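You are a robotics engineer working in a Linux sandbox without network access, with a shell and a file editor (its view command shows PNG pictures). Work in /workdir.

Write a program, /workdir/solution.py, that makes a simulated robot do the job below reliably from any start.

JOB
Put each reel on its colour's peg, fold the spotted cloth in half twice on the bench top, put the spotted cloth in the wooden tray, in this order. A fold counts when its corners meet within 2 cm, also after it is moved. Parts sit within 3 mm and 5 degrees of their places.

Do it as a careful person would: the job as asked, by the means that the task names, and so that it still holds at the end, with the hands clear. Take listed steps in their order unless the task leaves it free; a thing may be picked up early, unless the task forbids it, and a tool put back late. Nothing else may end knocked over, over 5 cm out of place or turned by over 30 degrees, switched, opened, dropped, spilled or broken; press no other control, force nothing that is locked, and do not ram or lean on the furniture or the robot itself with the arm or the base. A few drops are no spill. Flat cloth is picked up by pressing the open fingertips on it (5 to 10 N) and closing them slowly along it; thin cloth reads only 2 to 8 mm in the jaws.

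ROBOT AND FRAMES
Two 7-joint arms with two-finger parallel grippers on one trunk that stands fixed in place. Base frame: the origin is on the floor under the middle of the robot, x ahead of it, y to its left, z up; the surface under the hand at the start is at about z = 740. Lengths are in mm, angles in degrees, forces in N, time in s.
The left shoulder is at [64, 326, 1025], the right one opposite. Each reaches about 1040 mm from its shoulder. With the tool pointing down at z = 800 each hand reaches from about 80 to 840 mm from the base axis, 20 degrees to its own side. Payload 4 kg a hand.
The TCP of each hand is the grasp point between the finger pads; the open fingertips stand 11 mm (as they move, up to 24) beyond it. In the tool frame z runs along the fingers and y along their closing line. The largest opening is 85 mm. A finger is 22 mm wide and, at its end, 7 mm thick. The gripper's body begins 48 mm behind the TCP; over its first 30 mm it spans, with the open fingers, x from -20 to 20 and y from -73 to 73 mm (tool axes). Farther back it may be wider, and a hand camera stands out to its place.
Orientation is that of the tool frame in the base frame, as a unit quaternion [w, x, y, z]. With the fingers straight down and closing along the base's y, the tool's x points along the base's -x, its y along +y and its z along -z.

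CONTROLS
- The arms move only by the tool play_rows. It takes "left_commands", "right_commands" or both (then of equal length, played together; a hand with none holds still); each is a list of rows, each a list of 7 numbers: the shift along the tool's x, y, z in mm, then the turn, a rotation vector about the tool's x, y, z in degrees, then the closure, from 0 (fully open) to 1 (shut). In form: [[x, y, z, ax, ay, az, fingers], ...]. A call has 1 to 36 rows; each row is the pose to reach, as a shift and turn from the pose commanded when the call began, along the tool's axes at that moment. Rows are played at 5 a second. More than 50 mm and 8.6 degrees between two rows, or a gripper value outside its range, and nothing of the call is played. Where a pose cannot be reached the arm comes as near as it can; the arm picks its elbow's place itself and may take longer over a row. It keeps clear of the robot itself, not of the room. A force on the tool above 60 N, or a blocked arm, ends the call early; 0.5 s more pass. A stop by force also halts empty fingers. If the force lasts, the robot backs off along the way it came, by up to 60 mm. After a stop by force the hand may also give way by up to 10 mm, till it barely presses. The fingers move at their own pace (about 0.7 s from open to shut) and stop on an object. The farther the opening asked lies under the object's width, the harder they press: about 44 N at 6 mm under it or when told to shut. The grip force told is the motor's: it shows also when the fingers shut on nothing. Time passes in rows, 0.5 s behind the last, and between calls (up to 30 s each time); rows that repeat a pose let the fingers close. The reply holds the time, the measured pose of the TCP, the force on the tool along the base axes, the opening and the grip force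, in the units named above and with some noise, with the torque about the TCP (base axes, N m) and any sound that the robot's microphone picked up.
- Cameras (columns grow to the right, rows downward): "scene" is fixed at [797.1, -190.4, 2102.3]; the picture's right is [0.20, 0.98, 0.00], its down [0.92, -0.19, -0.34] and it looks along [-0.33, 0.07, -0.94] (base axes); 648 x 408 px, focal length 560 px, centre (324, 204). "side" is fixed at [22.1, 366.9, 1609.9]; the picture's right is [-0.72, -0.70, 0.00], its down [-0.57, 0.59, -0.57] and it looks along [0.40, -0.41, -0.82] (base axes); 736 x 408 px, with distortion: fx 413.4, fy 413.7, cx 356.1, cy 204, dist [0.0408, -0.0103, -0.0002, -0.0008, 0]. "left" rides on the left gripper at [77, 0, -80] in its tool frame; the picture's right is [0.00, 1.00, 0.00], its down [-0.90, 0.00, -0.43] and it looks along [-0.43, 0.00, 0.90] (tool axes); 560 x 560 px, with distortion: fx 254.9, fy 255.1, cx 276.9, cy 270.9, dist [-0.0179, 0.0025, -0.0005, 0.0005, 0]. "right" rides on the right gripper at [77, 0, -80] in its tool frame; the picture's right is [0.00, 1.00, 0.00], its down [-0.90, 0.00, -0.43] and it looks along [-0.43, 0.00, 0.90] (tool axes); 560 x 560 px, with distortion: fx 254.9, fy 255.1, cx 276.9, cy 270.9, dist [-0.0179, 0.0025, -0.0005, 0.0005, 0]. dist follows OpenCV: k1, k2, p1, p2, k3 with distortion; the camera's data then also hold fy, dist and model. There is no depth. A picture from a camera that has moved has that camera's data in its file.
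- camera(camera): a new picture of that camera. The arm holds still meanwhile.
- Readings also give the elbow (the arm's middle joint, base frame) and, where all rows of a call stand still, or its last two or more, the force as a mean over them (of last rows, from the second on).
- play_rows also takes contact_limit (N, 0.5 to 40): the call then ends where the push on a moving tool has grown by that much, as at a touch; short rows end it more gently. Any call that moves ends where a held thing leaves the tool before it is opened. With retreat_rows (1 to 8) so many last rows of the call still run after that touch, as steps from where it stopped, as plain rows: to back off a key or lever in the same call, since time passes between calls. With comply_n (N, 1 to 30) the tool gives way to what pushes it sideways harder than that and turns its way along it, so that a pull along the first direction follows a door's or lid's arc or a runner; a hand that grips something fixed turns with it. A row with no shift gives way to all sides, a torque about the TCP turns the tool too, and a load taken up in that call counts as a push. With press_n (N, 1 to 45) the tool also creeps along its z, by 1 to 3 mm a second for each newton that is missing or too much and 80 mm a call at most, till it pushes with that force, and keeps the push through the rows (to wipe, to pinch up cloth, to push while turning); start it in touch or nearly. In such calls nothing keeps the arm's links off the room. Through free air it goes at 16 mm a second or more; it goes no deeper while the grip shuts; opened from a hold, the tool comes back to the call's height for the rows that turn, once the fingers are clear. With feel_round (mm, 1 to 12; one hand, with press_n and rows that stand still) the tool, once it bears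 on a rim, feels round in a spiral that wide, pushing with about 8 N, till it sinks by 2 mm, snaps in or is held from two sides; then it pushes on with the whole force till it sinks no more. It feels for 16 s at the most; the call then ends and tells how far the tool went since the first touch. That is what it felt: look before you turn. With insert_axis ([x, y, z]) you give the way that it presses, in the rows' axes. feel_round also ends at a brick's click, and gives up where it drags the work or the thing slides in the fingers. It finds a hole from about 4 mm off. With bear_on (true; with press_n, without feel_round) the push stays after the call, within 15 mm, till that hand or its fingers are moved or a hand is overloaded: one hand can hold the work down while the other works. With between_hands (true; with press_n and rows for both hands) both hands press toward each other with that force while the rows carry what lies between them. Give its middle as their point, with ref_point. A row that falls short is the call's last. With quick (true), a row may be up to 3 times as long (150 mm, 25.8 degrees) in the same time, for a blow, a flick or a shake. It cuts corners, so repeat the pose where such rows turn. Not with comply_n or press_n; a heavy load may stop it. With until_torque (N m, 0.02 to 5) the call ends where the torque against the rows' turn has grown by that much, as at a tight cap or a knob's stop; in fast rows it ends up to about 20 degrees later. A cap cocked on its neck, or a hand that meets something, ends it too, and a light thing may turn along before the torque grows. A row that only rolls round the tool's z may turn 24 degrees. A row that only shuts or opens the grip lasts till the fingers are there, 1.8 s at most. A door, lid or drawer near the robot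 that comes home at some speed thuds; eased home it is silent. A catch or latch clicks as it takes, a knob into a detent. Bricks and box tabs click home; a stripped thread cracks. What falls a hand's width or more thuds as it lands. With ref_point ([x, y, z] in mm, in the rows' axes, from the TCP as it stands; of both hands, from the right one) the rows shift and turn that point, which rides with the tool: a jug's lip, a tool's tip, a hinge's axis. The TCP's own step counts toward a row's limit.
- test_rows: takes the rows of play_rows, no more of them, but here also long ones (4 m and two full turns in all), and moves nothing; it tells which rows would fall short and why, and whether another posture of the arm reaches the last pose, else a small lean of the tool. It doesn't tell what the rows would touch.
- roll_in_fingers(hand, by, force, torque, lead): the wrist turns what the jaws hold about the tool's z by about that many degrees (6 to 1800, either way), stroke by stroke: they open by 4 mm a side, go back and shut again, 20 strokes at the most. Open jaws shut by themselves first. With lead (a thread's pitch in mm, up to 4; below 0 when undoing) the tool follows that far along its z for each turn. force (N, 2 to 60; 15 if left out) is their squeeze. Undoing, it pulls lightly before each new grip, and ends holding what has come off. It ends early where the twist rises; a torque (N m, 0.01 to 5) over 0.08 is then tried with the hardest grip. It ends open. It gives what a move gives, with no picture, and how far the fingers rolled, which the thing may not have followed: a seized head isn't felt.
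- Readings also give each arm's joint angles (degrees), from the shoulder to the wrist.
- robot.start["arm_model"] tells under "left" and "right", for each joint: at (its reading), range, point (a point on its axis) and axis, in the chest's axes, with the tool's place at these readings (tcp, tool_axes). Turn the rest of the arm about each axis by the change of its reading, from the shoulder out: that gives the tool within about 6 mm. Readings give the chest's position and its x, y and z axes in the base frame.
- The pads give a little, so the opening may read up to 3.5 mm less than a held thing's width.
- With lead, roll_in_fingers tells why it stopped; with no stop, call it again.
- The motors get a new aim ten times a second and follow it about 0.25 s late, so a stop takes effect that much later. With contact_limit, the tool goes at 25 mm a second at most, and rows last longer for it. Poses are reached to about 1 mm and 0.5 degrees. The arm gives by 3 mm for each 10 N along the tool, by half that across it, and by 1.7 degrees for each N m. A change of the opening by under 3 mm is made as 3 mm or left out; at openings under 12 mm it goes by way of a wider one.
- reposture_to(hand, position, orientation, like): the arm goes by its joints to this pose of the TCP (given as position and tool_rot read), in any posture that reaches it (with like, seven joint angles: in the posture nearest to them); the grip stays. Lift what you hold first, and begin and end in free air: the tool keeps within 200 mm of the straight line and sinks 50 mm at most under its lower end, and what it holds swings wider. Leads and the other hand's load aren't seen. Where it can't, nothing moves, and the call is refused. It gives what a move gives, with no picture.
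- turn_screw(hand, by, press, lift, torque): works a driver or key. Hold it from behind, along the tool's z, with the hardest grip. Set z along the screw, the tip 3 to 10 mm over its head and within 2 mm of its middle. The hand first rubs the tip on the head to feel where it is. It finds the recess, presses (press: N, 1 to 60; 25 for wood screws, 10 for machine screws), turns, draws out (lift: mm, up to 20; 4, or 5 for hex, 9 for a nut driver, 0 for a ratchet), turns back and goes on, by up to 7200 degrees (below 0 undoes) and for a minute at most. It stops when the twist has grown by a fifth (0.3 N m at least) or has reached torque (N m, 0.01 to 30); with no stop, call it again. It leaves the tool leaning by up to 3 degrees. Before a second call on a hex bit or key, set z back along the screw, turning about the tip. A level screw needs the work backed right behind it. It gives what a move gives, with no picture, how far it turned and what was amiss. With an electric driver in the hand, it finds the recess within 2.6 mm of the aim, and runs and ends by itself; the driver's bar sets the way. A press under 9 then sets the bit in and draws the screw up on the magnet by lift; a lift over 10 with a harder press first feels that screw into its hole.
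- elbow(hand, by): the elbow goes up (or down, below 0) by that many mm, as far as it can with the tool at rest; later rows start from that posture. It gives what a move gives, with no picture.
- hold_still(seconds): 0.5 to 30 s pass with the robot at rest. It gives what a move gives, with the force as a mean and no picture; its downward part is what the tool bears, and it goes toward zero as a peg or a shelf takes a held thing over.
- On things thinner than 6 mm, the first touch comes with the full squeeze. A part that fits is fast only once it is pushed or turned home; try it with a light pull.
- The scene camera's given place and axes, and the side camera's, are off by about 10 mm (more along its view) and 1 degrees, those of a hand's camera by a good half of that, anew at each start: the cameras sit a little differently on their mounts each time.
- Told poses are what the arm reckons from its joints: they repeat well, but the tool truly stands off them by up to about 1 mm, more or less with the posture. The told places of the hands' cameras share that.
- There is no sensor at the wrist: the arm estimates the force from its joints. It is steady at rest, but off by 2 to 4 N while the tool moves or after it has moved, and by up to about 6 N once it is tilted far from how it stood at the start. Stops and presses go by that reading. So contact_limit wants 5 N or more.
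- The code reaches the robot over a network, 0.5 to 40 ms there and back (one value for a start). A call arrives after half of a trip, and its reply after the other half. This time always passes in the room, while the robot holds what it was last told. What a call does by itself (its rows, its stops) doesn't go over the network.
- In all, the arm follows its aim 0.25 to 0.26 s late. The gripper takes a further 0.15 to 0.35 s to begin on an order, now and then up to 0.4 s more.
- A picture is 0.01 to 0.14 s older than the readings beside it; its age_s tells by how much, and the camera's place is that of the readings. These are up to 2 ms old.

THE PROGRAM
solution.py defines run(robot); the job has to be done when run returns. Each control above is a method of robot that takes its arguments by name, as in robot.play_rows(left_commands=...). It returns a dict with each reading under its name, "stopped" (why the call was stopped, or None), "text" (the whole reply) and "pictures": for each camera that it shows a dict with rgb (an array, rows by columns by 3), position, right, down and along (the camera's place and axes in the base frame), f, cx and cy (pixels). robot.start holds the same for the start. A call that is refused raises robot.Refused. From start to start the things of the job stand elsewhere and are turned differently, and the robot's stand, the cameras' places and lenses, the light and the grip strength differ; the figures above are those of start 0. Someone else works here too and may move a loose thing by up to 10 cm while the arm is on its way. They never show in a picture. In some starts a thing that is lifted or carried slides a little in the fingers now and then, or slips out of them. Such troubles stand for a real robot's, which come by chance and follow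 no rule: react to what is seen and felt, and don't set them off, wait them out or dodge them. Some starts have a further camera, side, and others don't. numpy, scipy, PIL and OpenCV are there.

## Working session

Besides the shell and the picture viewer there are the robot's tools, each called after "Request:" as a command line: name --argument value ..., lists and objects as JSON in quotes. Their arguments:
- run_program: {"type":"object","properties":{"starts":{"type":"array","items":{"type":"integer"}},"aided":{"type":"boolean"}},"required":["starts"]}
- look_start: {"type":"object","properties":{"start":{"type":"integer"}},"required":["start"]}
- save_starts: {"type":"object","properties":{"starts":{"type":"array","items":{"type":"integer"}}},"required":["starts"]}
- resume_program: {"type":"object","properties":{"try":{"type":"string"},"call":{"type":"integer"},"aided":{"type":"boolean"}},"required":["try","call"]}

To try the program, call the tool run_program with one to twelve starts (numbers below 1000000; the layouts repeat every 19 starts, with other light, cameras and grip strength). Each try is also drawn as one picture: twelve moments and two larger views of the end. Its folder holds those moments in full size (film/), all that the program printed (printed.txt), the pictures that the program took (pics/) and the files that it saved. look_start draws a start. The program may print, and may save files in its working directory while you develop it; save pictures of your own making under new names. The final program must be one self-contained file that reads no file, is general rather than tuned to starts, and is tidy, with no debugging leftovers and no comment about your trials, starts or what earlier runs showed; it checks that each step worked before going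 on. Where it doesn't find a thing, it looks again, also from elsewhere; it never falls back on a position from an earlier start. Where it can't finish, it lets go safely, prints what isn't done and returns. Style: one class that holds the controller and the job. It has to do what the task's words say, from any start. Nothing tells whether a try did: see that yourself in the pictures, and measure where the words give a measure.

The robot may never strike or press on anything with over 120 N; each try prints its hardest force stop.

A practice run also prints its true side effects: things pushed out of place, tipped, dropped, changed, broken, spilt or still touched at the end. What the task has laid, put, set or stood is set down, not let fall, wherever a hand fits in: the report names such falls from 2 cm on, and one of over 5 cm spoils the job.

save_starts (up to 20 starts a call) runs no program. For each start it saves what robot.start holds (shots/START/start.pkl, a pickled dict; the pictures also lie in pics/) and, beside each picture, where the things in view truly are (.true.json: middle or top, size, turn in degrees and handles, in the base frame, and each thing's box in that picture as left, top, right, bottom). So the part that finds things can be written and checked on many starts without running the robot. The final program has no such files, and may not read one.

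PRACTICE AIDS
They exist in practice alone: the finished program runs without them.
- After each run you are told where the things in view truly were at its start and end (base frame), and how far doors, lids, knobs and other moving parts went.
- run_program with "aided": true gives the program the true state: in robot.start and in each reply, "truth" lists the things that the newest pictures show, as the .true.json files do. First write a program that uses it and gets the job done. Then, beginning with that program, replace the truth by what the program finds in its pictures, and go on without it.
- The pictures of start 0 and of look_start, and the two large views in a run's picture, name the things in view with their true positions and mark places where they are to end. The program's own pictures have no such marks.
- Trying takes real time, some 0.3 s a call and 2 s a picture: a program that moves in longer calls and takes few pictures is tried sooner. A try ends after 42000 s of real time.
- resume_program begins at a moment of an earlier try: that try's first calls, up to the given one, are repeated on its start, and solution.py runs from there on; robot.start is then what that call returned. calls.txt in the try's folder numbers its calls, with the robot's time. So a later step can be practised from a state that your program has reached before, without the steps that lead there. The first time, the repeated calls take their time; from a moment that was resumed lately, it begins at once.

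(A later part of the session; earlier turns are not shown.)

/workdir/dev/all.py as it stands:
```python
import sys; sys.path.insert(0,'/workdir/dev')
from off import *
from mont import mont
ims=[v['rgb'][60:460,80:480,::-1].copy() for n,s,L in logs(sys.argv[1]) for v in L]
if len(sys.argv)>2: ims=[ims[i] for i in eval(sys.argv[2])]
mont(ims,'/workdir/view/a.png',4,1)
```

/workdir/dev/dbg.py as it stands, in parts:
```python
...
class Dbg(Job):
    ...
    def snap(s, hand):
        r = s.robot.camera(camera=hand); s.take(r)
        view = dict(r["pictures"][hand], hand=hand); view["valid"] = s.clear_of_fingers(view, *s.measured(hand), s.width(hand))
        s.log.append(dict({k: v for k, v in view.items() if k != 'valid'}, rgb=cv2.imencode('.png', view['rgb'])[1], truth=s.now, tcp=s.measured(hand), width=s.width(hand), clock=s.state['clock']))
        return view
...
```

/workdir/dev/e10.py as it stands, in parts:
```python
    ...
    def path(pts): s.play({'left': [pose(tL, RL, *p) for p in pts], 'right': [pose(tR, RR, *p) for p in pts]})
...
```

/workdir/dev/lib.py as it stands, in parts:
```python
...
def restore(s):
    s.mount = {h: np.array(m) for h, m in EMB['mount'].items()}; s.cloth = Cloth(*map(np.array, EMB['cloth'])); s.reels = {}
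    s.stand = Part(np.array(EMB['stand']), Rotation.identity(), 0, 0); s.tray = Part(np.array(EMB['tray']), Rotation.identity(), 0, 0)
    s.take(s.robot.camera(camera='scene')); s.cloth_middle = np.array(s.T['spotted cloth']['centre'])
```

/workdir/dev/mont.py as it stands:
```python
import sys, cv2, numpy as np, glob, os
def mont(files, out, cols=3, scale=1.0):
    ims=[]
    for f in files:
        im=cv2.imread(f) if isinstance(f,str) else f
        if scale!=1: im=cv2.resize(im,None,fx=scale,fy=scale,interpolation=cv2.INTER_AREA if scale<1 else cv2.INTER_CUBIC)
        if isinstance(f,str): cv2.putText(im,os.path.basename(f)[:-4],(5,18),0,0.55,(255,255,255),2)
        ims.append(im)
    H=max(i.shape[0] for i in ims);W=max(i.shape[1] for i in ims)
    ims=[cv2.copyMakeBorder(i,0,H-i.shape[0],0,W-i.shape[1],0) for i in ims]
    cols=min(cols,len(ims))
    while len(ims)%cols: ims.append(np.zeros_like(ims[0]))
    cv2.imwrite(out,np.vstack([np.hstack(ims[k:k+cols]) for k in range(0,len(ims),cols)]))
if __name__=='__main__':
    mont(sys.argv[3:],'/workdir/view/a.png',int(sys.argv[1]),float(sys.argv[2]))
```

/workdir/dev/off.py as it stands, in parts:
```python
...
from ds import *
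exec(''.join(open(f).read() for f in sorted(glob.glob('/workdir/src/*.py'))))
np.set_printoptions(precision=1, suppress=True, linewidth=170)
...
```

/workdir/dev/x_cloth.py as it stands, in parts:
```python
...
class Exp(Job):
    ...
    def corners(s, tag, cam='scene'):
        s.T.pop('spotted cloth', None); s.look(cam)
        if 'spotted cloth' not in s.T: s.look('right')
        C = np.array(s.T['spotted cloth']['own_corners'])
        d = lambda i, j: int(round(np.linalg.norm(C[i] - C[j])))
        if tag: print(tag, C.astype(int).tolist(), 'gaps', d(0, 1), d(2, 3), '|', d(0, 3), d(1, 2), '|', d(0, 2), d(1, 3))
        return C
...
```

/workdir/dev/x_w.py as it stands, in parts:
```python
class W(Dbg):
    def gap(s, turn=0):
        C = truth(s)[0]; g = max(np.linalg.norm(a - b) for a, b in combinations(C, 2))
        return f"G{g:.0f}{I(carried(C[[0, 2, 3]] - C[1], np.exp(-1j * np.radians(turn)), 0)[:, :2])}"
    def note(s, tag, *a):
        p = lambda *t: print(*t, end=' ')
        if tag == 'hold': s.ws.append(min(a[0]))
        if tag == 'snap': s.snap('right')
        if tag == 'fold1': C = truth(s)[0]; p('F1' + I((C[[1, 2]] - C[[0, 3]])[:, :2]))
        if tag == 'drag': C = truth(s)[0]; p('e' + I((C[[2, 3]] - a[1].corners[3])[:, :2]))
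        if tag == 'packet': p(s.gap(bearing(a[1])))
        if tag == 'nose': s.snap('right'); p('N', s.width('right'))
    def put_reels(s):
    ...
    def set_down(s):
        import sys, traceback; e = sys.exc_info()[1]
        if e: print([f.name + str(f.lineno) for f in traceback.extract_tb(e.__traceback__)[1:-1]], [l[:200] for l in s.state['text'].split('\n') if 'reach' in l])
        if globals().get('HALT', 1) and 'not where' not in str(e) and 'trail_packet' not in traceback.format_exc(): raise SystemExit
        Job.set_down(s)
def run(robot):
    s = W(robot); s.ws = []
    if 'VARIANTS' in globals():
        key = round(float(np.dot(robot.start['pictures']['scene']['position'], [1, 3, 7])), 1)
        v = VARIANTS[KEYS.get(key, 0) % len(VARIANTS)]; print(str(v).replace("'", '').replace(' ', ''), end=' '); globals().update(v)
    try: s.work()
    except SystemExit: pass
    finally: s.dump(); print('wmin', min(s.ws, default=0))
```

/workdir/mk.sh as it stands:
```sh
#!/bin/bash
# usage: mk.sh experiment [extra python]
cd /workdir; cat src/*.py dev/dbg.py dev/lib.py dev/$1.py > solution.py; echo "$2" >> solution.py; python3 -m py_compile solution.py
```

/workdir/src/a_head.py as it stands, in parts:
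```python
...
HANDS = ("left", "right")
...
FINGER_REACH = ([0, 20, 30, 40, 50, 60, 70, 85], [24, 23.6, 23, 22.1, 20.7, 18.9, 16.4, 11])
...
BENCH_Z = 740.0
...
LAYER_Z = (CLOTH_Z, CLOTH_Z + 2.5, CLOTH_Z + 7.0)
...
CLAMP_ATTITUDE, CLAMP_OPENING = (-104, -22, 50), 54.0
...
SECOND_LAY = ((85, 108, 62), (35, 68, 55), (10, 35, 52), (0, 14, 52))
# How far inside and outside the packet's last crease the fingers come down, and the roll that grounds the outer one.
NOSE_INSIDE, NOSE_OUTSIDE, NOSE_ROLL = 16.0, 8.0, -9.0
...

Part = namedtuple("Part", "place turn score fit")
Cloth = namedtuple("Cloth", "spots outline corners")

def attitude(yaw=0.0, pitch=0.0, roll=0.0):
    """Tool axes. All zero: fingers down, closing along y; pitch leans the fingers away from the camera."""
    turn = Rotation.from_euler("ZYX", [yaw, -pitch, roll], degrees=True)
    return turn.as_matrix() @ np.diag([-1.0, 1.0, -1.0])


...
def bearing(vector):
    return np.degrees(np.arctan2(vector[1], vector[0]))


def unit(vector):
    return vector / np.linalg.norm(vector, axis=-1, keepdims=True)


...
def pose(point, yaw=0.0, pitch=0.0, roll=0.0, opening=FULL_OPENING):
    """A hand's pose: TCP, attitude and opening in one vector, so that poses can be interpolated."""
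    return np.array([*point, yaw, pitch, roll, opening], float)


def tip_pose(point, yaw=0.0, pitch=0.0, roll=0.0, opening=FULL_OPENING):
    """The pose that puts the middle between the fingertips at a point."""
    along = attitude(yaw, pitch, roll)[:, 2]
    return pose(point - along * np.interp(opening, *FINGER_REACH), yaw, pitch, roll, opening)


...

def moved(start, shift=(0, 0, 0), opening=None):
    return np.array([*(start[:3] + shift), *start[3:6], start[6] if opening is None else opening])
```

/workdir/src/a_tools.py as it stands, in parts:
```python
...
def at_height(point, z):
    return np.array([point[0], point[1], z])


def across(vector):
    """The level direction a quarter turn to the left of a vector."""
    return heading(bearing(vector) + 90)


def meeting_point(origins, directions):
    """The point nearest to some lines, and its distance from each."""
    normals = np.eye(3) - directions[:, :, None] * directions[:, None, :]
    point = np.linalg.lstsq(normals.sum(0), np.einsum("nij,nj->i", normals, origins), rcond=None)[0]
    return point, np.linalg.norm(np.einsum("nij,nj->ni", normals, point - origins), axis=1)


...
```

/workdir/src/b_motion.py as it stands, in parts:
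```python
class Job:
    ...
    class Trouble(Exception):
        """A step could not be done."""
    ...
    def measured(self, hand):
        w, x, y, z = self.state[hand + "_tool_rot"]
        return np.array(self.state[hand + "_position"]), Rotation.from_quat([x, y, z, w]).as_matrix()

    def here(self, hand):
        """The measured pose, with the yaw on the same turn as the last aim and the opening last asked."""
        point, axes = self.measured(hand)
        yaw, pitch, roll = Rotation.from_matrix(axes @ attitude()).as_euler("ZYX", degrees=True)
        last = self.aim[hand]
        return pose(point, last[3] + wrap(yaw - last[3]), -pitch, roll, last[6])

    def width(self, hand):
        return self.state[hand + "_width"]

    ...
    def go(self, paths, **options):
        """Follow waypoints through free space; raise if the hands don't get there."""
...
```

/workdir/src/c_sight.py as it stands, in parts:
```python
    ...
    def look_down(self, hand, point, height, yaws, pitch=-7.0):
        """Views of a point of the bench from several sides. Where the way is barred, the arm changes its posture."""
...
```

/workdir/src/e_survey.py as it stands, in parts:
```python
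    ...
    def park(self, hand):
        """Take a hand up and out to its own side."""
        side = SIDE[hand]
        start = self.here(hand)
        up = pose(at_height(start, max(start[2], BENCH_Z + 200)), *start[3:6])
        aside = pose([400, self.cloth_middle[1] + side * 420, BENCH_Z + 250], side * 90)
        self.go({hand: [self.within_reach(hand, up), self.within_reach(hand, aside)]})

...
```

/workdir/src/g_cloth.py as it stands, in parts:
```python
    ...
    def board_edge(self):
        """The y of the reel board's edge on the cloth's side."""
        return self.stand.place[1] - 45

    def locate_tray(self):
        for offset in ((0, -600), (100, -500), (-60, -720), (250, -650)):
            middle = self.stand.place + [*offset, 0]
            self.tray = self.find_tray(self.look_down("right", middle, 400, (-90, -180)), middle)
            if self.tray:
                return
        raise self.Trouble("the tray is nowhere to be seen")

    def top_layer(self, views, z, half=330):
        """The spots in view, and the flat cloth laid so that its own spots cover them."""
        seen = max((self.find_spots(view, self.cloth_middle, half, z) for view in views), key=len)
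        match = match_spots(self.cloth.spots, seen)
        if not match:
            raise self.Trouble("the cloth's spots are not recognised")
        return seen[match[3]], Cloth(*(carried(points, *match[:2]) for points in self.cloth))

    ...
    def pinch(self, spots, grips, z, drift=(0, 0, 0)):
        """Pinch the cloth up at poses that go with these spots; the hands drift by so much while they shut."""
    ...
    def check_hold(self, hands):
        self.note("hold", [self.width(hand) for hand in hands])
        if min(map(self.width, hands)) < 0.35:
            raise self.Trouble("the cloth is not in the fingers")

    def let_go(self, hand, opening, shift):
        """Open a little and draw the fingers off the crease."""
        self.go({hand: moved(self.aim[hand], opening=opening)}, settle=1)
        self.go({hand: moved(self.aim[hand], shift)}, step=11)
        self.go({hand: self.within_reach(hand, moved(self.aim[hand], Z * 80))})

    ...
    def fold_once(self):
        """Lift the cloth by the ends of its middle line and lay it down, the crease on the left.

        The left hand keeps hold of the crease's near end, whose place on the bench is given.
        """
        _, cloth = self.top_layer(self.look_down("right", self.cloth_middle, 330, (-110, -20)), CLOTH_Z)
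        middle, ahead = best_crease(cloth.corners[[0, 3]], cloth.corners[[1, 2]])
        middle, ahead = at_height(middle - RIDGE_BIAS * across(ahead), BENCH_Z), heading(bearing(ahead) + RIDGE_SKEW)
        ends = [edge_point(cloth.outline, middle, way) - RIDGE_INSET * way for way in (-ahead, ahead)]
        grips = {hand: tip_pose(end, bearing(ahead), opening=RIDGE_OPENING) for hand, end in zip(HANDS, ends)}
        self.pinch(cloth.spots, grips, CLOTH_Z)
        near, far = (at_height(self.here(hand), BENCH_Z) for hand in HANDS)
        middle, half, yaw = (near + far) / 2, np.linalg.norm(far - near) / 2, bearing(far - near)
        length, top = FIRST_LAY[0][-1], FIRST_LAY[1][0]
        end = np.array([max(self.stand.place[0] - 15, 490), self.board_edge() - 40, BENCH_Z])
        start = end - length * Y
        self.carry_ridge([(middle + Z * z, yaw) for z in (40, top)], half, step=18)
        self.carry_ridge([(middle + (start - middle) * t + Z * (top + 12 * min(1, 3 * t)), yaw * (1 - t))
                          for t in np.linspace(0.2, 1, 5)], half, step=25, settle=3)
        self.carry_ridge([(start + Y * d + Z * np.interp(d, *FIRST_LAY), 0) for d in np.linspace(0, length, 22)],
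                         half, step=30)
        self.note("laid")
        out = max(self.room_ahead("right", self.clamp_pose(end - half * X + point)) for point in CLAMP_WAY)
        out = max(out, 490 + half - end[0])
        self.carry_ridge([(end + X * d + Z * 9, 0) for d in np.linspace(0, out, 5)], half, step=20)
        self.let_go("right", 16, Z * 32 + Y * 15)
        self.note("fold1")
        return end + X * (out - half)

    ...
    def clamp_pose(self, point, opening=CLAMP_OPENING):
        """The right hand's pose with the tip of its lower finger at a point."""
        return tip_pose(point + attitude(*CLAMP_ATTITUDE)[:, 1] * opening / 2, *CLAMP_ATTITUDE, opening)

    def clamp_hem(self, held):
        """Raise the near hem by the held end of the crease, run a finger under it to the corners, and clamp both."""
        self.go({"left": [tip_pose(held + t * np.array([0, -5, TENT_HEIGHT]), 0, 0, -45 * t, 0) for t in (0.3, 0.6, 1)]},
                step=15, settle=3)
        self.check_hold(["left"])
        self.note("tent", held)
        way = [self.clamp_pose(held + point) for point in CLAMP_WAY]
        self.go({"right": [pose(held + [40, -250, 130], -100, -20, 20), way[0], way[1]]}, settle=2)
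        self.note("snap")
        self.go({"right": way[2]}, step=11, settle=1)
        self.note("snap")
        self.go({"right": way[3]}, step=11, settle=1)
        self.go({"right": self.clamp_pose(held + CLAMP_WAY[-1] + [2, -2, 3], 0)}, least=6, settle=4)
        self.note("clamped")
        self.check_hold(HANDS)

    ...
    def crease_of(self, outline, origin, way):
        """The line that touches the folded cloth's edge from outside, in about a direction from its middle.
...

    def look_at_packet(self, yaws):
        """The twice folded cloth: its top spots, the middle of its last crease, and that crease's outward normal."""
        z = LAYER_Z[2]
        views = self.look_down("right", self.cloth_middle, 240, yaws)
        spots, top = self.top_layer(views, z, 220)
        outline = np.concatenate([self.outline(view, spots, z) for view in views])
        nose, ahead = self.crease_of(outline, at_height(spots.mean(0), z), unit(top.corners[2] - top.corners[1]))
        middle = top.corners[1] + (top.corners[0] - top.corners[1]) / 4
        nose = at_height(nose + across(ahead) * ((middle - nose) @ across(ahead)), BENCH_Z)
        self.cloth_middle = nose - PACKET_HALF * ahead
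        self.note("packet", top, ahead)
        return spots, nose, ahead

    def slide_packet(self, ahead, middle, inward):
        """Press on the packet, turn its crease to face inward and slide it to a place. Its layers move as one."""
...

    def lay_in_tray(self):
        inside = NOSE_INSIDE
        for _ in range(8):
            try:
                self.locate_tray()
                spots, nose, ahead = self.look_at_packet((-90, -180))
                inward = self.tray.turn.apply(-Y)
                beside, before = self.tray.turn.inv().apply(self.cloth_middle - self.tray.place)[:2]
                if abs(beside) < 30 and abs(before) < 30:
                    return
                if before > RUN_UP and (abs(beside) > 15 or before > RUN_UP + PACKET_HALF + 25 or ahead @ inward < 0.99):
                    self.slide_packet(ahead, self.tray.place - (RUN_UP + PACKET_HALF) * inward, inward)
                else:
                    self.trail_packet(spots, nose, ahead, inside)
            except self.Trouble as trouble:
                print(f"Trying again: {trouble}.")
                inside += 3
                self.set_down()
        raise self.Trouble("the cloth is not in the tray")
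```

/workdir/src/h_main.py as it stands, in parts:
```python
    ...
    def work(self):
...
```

View /workdir/view/a.png

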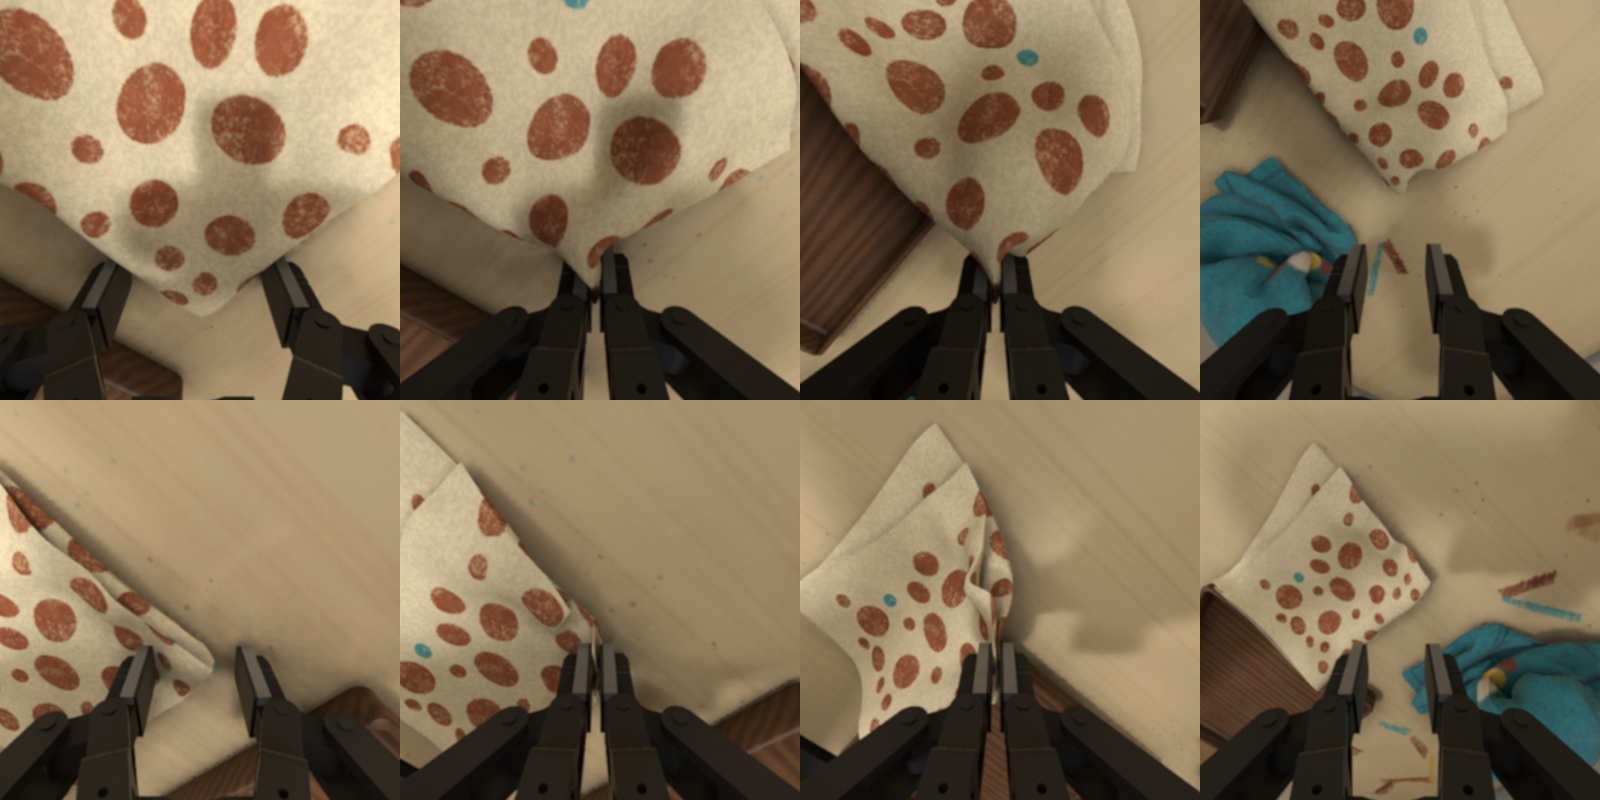

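```bash
cd /workdir; cat > dev/ed.py <<'EOF'
import re
def sub(f, a, b):
    s = open(f).read(); assert s.count(a) == 1, (f, a, s.count(a)); open(f, 'w').write(s.replace(a, b))
def method(f, name, text):
    s = open(f).read(); m = re.search(r'^    def %s\(.*?(?=^    def |^    # ---|^def |\Z)' % name, s, flags=re.S | re.M); assert m, name
    tail = s[m.end():]; open(f, 'w').write(s[:m.start()] + (text.strip('\n') + ('\n\n' if tail else '\n') if text else '') + tail)
H, T, B, C, D, E, F, G, M = ('/workdir/src/' + n + '.py' for n in 'a_head a_tools b_motion c_sight d_parts e_survey f_reels g_cloth h_main'.split())
EOF
python3 - <<'EOF'
import sys; sys.path.insert(0,'dev')
from ed import *
s=open(H).read(); a=s.index("# How far inside and outside the packet's last"); b=s.index("\nPart = namedtuple")
open(H,'w').write(s[:a]+'''# Half the length and width of the twice folded cloth, the packet.
PACKET_HALF = (75.0, 90.0)
# The pinch at the packet's folded tip: the inner finger's distance from it, the opening, and how high it is raised.
TIP_DEPTH, TIP_OPENING, TIP_HEIGHT = 36.0, 42.0, 80.0
# The clamp on the packet's last crease: attitude with that crease ahead, how far it goes in, its roll in the tray.
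NOSE_ATTITUDE, NOSE_DEPTH, NOSE_ROLL = np.array([-76, -22, -50]), 32.0, -35.0
# The clamp's height over the bench at so many millimetres before its place in the tray.
OVER_RIM = ((0, 50, 110, 200, 260), (17, 36, 48, 48, 22))
'''+s[b:])
sub(H, '''def moved(start''', '''def clamp_pose(point, angles=CLAMP_ATTITUDE, opening=CLAMP_OPENING):
    """The pose of a rolled hand that puts the tip of its lower finger at a point."""
    closing = attitude(*angles)[:, 1]
    return tip_pose(point + closing * np.sign(closing[2]) * opening / 2, *angles, opening)


def moved(start''')
method(G, 'clamp_pose', '')
s=open(G).read().replace('self.clamp_pose(','clamp_pose(').replace('[2, -2, 3], 0)','[2, -2, 3], opening=0)'); open(G,'w').write(s)
method(G, 'look_at_packet', '''
    def look_at_packet(self):
        """The packet's top spots, the tip where its creases meet, and the outward normal of the last crease."""
        z = LAYER_Z[2]
        views = self.look_down("right", self.cloth_middle, 240, (-90, -180))
        spots, top = self.top_layer(views, z, 220)
        outline = np.concatenate([self.outline(view, spots, z) for view in views])
        (front, ahead), (side, left) = (self.crease_of(outline, at_height(spots.mean(0), z), unit(way))
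                                        for way in top.corners[[2, 0]] - top.corners[1])
        tip = at_height(meeting_point(np.array([front, side]), np.array([across(ahead), across(left)]))[0], BENCH_Z)
        self.cloth_middle = tip - PACKET_HALF @ np.array([ahead, across(ahead)])
        self.note("packet", top, ahead)
        return spots, tip, ahead
''')
method(G, 'trail_packet', '''
    def packet_station(self):
        """Where the packet's middle is taken up: in line with the tray, clear of the board, within both hands' reach."""
        inward = self.tray.turn.apply(-Y)
        y = self.board_edge() - 125
        x = self.tray.place[0] + (y - self.tray.place[1]) * inward[0] / inward[1]
        farthest = self.shoulder["left"][0] + np.sqrt(700 ** 2 - (self.shoulder["left"][1] - y + 50) ** 2) - 65
        return np.array([min(max(x, self.stand.place[0] - 85, 350), farthest), y, BENCH_Z])

    def clamp_packet(self, spots, tip, ahead):
        """Raise the packet by its folded tip, clamp all its layers at the last crease, and let the tip go."""
        outward = unit(ahead + across(ahead))
        yaw = bearing(outward) + 270
        grip = tip_pose(tip + (TIP_OPENING / 2 - TIP_DEPTH) * outward + 3 * Z, yaw, 0, -7, TIP_OPENING)
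        self.park("right")
        self.pinch(spots, {"left": grip}, LAYER_Z[2], -outward * TIP_OPENING / 2)
        raised = tip - (TIP_DEPTH + 6) * outward + TIP_HEIGHT * Z
        self.go({"left": tip_pose(raised, yaw, 18, 10, 0)}, step=12, settle=2)
        self.check_hold(["left"])
        nose = tip - PACKET_HALF[1] * across(ahead) + 12 * Z
        angles = NOSE_ATTITUDE + [bearing(ahead), 0, 0]
        self.go({"right": [clamp_pose(nose + 90 * ahead + 90 * Z, angles), clamp_pose(nose + 25 * ahead, angles)]}, settle=2)
        self.note("snap", ahead)
        self.go({"right": clamp_pose(nose - NOSE_DEPTH * ahead, angles)}, step=11, settle=1)
        self.note("snap", ahead)
        self.go({"right": clamp_pose(nose - NOSE_DEPTH * ahead + 4 * Z, angles, 0)}, least=6, settle=4)
        self.note("nose", ahead)
        self.check_hold(["right"])
        self.go({"left": tip_pose(raised - 30 * Z, yaw, 18, 0, 0)}, step=10)
        self.let_go("left", 24, 40 * Z + 10 * outward)
        self.park("left")

    def trail_packet(self):
        """Trail the packet behind the clamp, over the rim, into the tray."""
        inward = self.tray.turn.apply(-Y)
        goal = at_height(self.tray.place, BENCH_Z) + (PACKET_HALF[0] - NOSE_DEPTH + 8) * inward
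        point, axes = self.measured("right")
        start = at_height(point + FINGER_REACH[1][0] * axes[:, 2], BENCH_Z)
        length, yaw = (goal - start) @ inward, bearing(inward) - 90
        way = []
        for left in np.linspace(length - 20, 0, 20):
            aside = (start - goal + length * inward) * np.interp(left, (200, length), (0, 1))
            roll = np.interp(left, (0, 110), (NOSE_ROLL, NOSE_ATTITUDE[2]))
            way.append(tip_pose(goal - left * inward + aside + Z * np.interp(left, *OVER_RIM), yaw, 0, roll, 0))
        for part in (way[:8], way[8:15], way[15:]):
            self.go({"right": part}, step=18)
            self.note("trail", inward)
            self.cloth_middle = at_height(self.here("right"), BENCH_Z) - PACKET_HALF[0] * inward
            self.check_hold(["right"])
        self.let_go("right", 22, 34 * Z + 26 * inward)
''')
method(G, 'lay_in_tray', '''
    def lay_in_tray(self):
        for _ in range(8):
            try:
                self.locate_tray()
                spots, tip, ahead = self.look_at_packet()
                if np.abs(self.tray.turn.inv().apply(self.cloth_middle - self.tray.place)[:2]).max() < 30:
                    return
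                station, inward = self.packet_station(), self.tray.turn.apply(-Y)
                if np.linalg.norm(station - self.cloth_middle) > 20 or ahead @ inward < 0.99:
                    self.slide_packet(ahead, station, inward)
                else:
                    self.clamp_packet(spots, tip, ahead)
                    self.trail_packet()
            except self.Trouble as trouble:
                print(f"Trying again: {trouble}.")
                self.set_down()
        raise self.Trouble("the cloth is not in the tray")
''')
sub('dev/x_w.py', "if tag == 'nose': s.snap('right'); p('N', s.width('right'))", "if tag == 'nose': s.snap('right'); p('N', s.width('left'), s.width('right'), s.gap(bearing(a[0])))\n        if tag == 'trail' and globals().get('RES'): s.snap('right'); p(s.gap(bearing(a[0])))")
sub('dev/x_w.py', "    try: s.work()\n", """    try:
        if globals().get('RES'):
            s.aim['left'] = pose([0,0,0], 90, opening=s.width('left')); s.aim['right'] = pose([0,0,0], -90, opening=s.width('right'))
            for h in HANDS: s.aim[h] = s.here(h)
            restore(s); exec(RES)
        else: s.work()
""")
sub('dev/x_w.py', " and 'trail_packet' not in traceback.format_exc()", "")
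EOF
./mk.sh x_w "$(cat dev/emb5.py)
RES='s.lay_in_tray()'"
```

```text
(no output)
```

Request:
resume_program --try "073_start5" --call 87 --aided true

```text
start 5: the program ran to its end; ended at 299 s after 114 calls; force stops 0; side effects: sewing tray was pushed out of place; picture: runs/082_start5/film.png
truly, at the start (base frame, mm): red waxed thread reel middle [266.0, 134.0, 769.0], turned -95.0 degrees; yellow waxed thread reel middle [543.0, 94.0, 760.0], turned 155.0 degrees; blue waxed thread reel middle [252.0, 218.0, 755.0], turned -180.0 degrees; green waxed thread reel middle [361.0, 220.0, 754.0], turned -11.0 degrees; black waxed thread reel middle [444.0, 145.0, 769.0], turned -90.0 degrees; spotted cloth middle [450.0, -199.0, 741.0], its own corners [[318.0, 7.0, 741.0], [276.0, -354.0, 741.0], [573.0, -397.0, 741.0], [615.0, -37.0, 742.0]], 100% lying open; bench top top [585.0, -255.0, 740.0], turned -90.0 degrees; sewing tray top [329.0, -539.0, 745.0], turned -91.0 degrees; reel stand middle [385.0, 60.0, 771.0], turned -90.0 degrees; reel board middle [385.0, 100.0, 747.0], turned -90.0 degrees; wooden tray middle [329.0, -539.0, 752.0], turned -91.0 degrees
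truly, at the end (base frame, mm): red waxed thread reel middle [266.0, 134.0, 769.0], turned -95.0 degrees; yellow waxed thread reel middle [543.0, 94.0, 760.0], turned 155.0 degrees; blue waxed thread reel middle [252.0, 218.0, 755.0], turned -180.0 degrees; green waxed thread reel middle [361.0, 220.0, 754.0], turned -11.0 degrees; black waxed thread reel middle [444.0, 145.0, 769.0], turned -90.0 degrees; spotted cloth middle [336.0, -123.0, 754.0], its own corners [[253.0, -72.0, 753.0], [258.0, -67.0, 772.0], [244.0, -73.0, 746.0], [251.0, -72.0, 749.0]], 22% lying open; bench top top [585.0, -255.0, 740.0], turned -90.0 degrees; sewing tray top [326.0, -176.0, 745.0], turned -88.0 degrees; reel board middle [385.0, 100.0, 747.0], turned -90.0 degrees; teal t-shirt middle [579.0, -746.0, 772.0], its own corners (two of the hem, then the upper outer ends) [[492.0, -753.0, 742.0], [564.0, -741.0, 741.0], [624.0, -844.0, 741.0], [520.0, -670.0, 741.0]], the middle of its top edge [666.0, -769.0, 742.0], 21% lying open; reel stand middle [385.0, 60.0, 771.0], turned -90.0 degrees
G13[[-12,-5],[-4,-11],[-3,-5]] G13[[-11,-6],[-2,-11],[-2,-5]] N 3.2 3.2 G13[[-12,-4],[-4,-11],[-4,-5]] G13[[-12,-4],[-5,-11],[-4,-6]] G23[[-3,-6],[4,-13],[2,-7]] G14[[-12,-4],[-3,-12],[-2,-6]] G14[[-12,-5],[-3,-12],[-3,-6]] Trying again: the tray is nowhere to be seen.
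[] []
wmin 3.2
```

```bash
cd /workdir; rm view/a.png; python3 dev/all.py '082*' '[i for i in range(8,len(ims)) if i<15 or i==len(ims)-1]'
```

```text
(no output)
```

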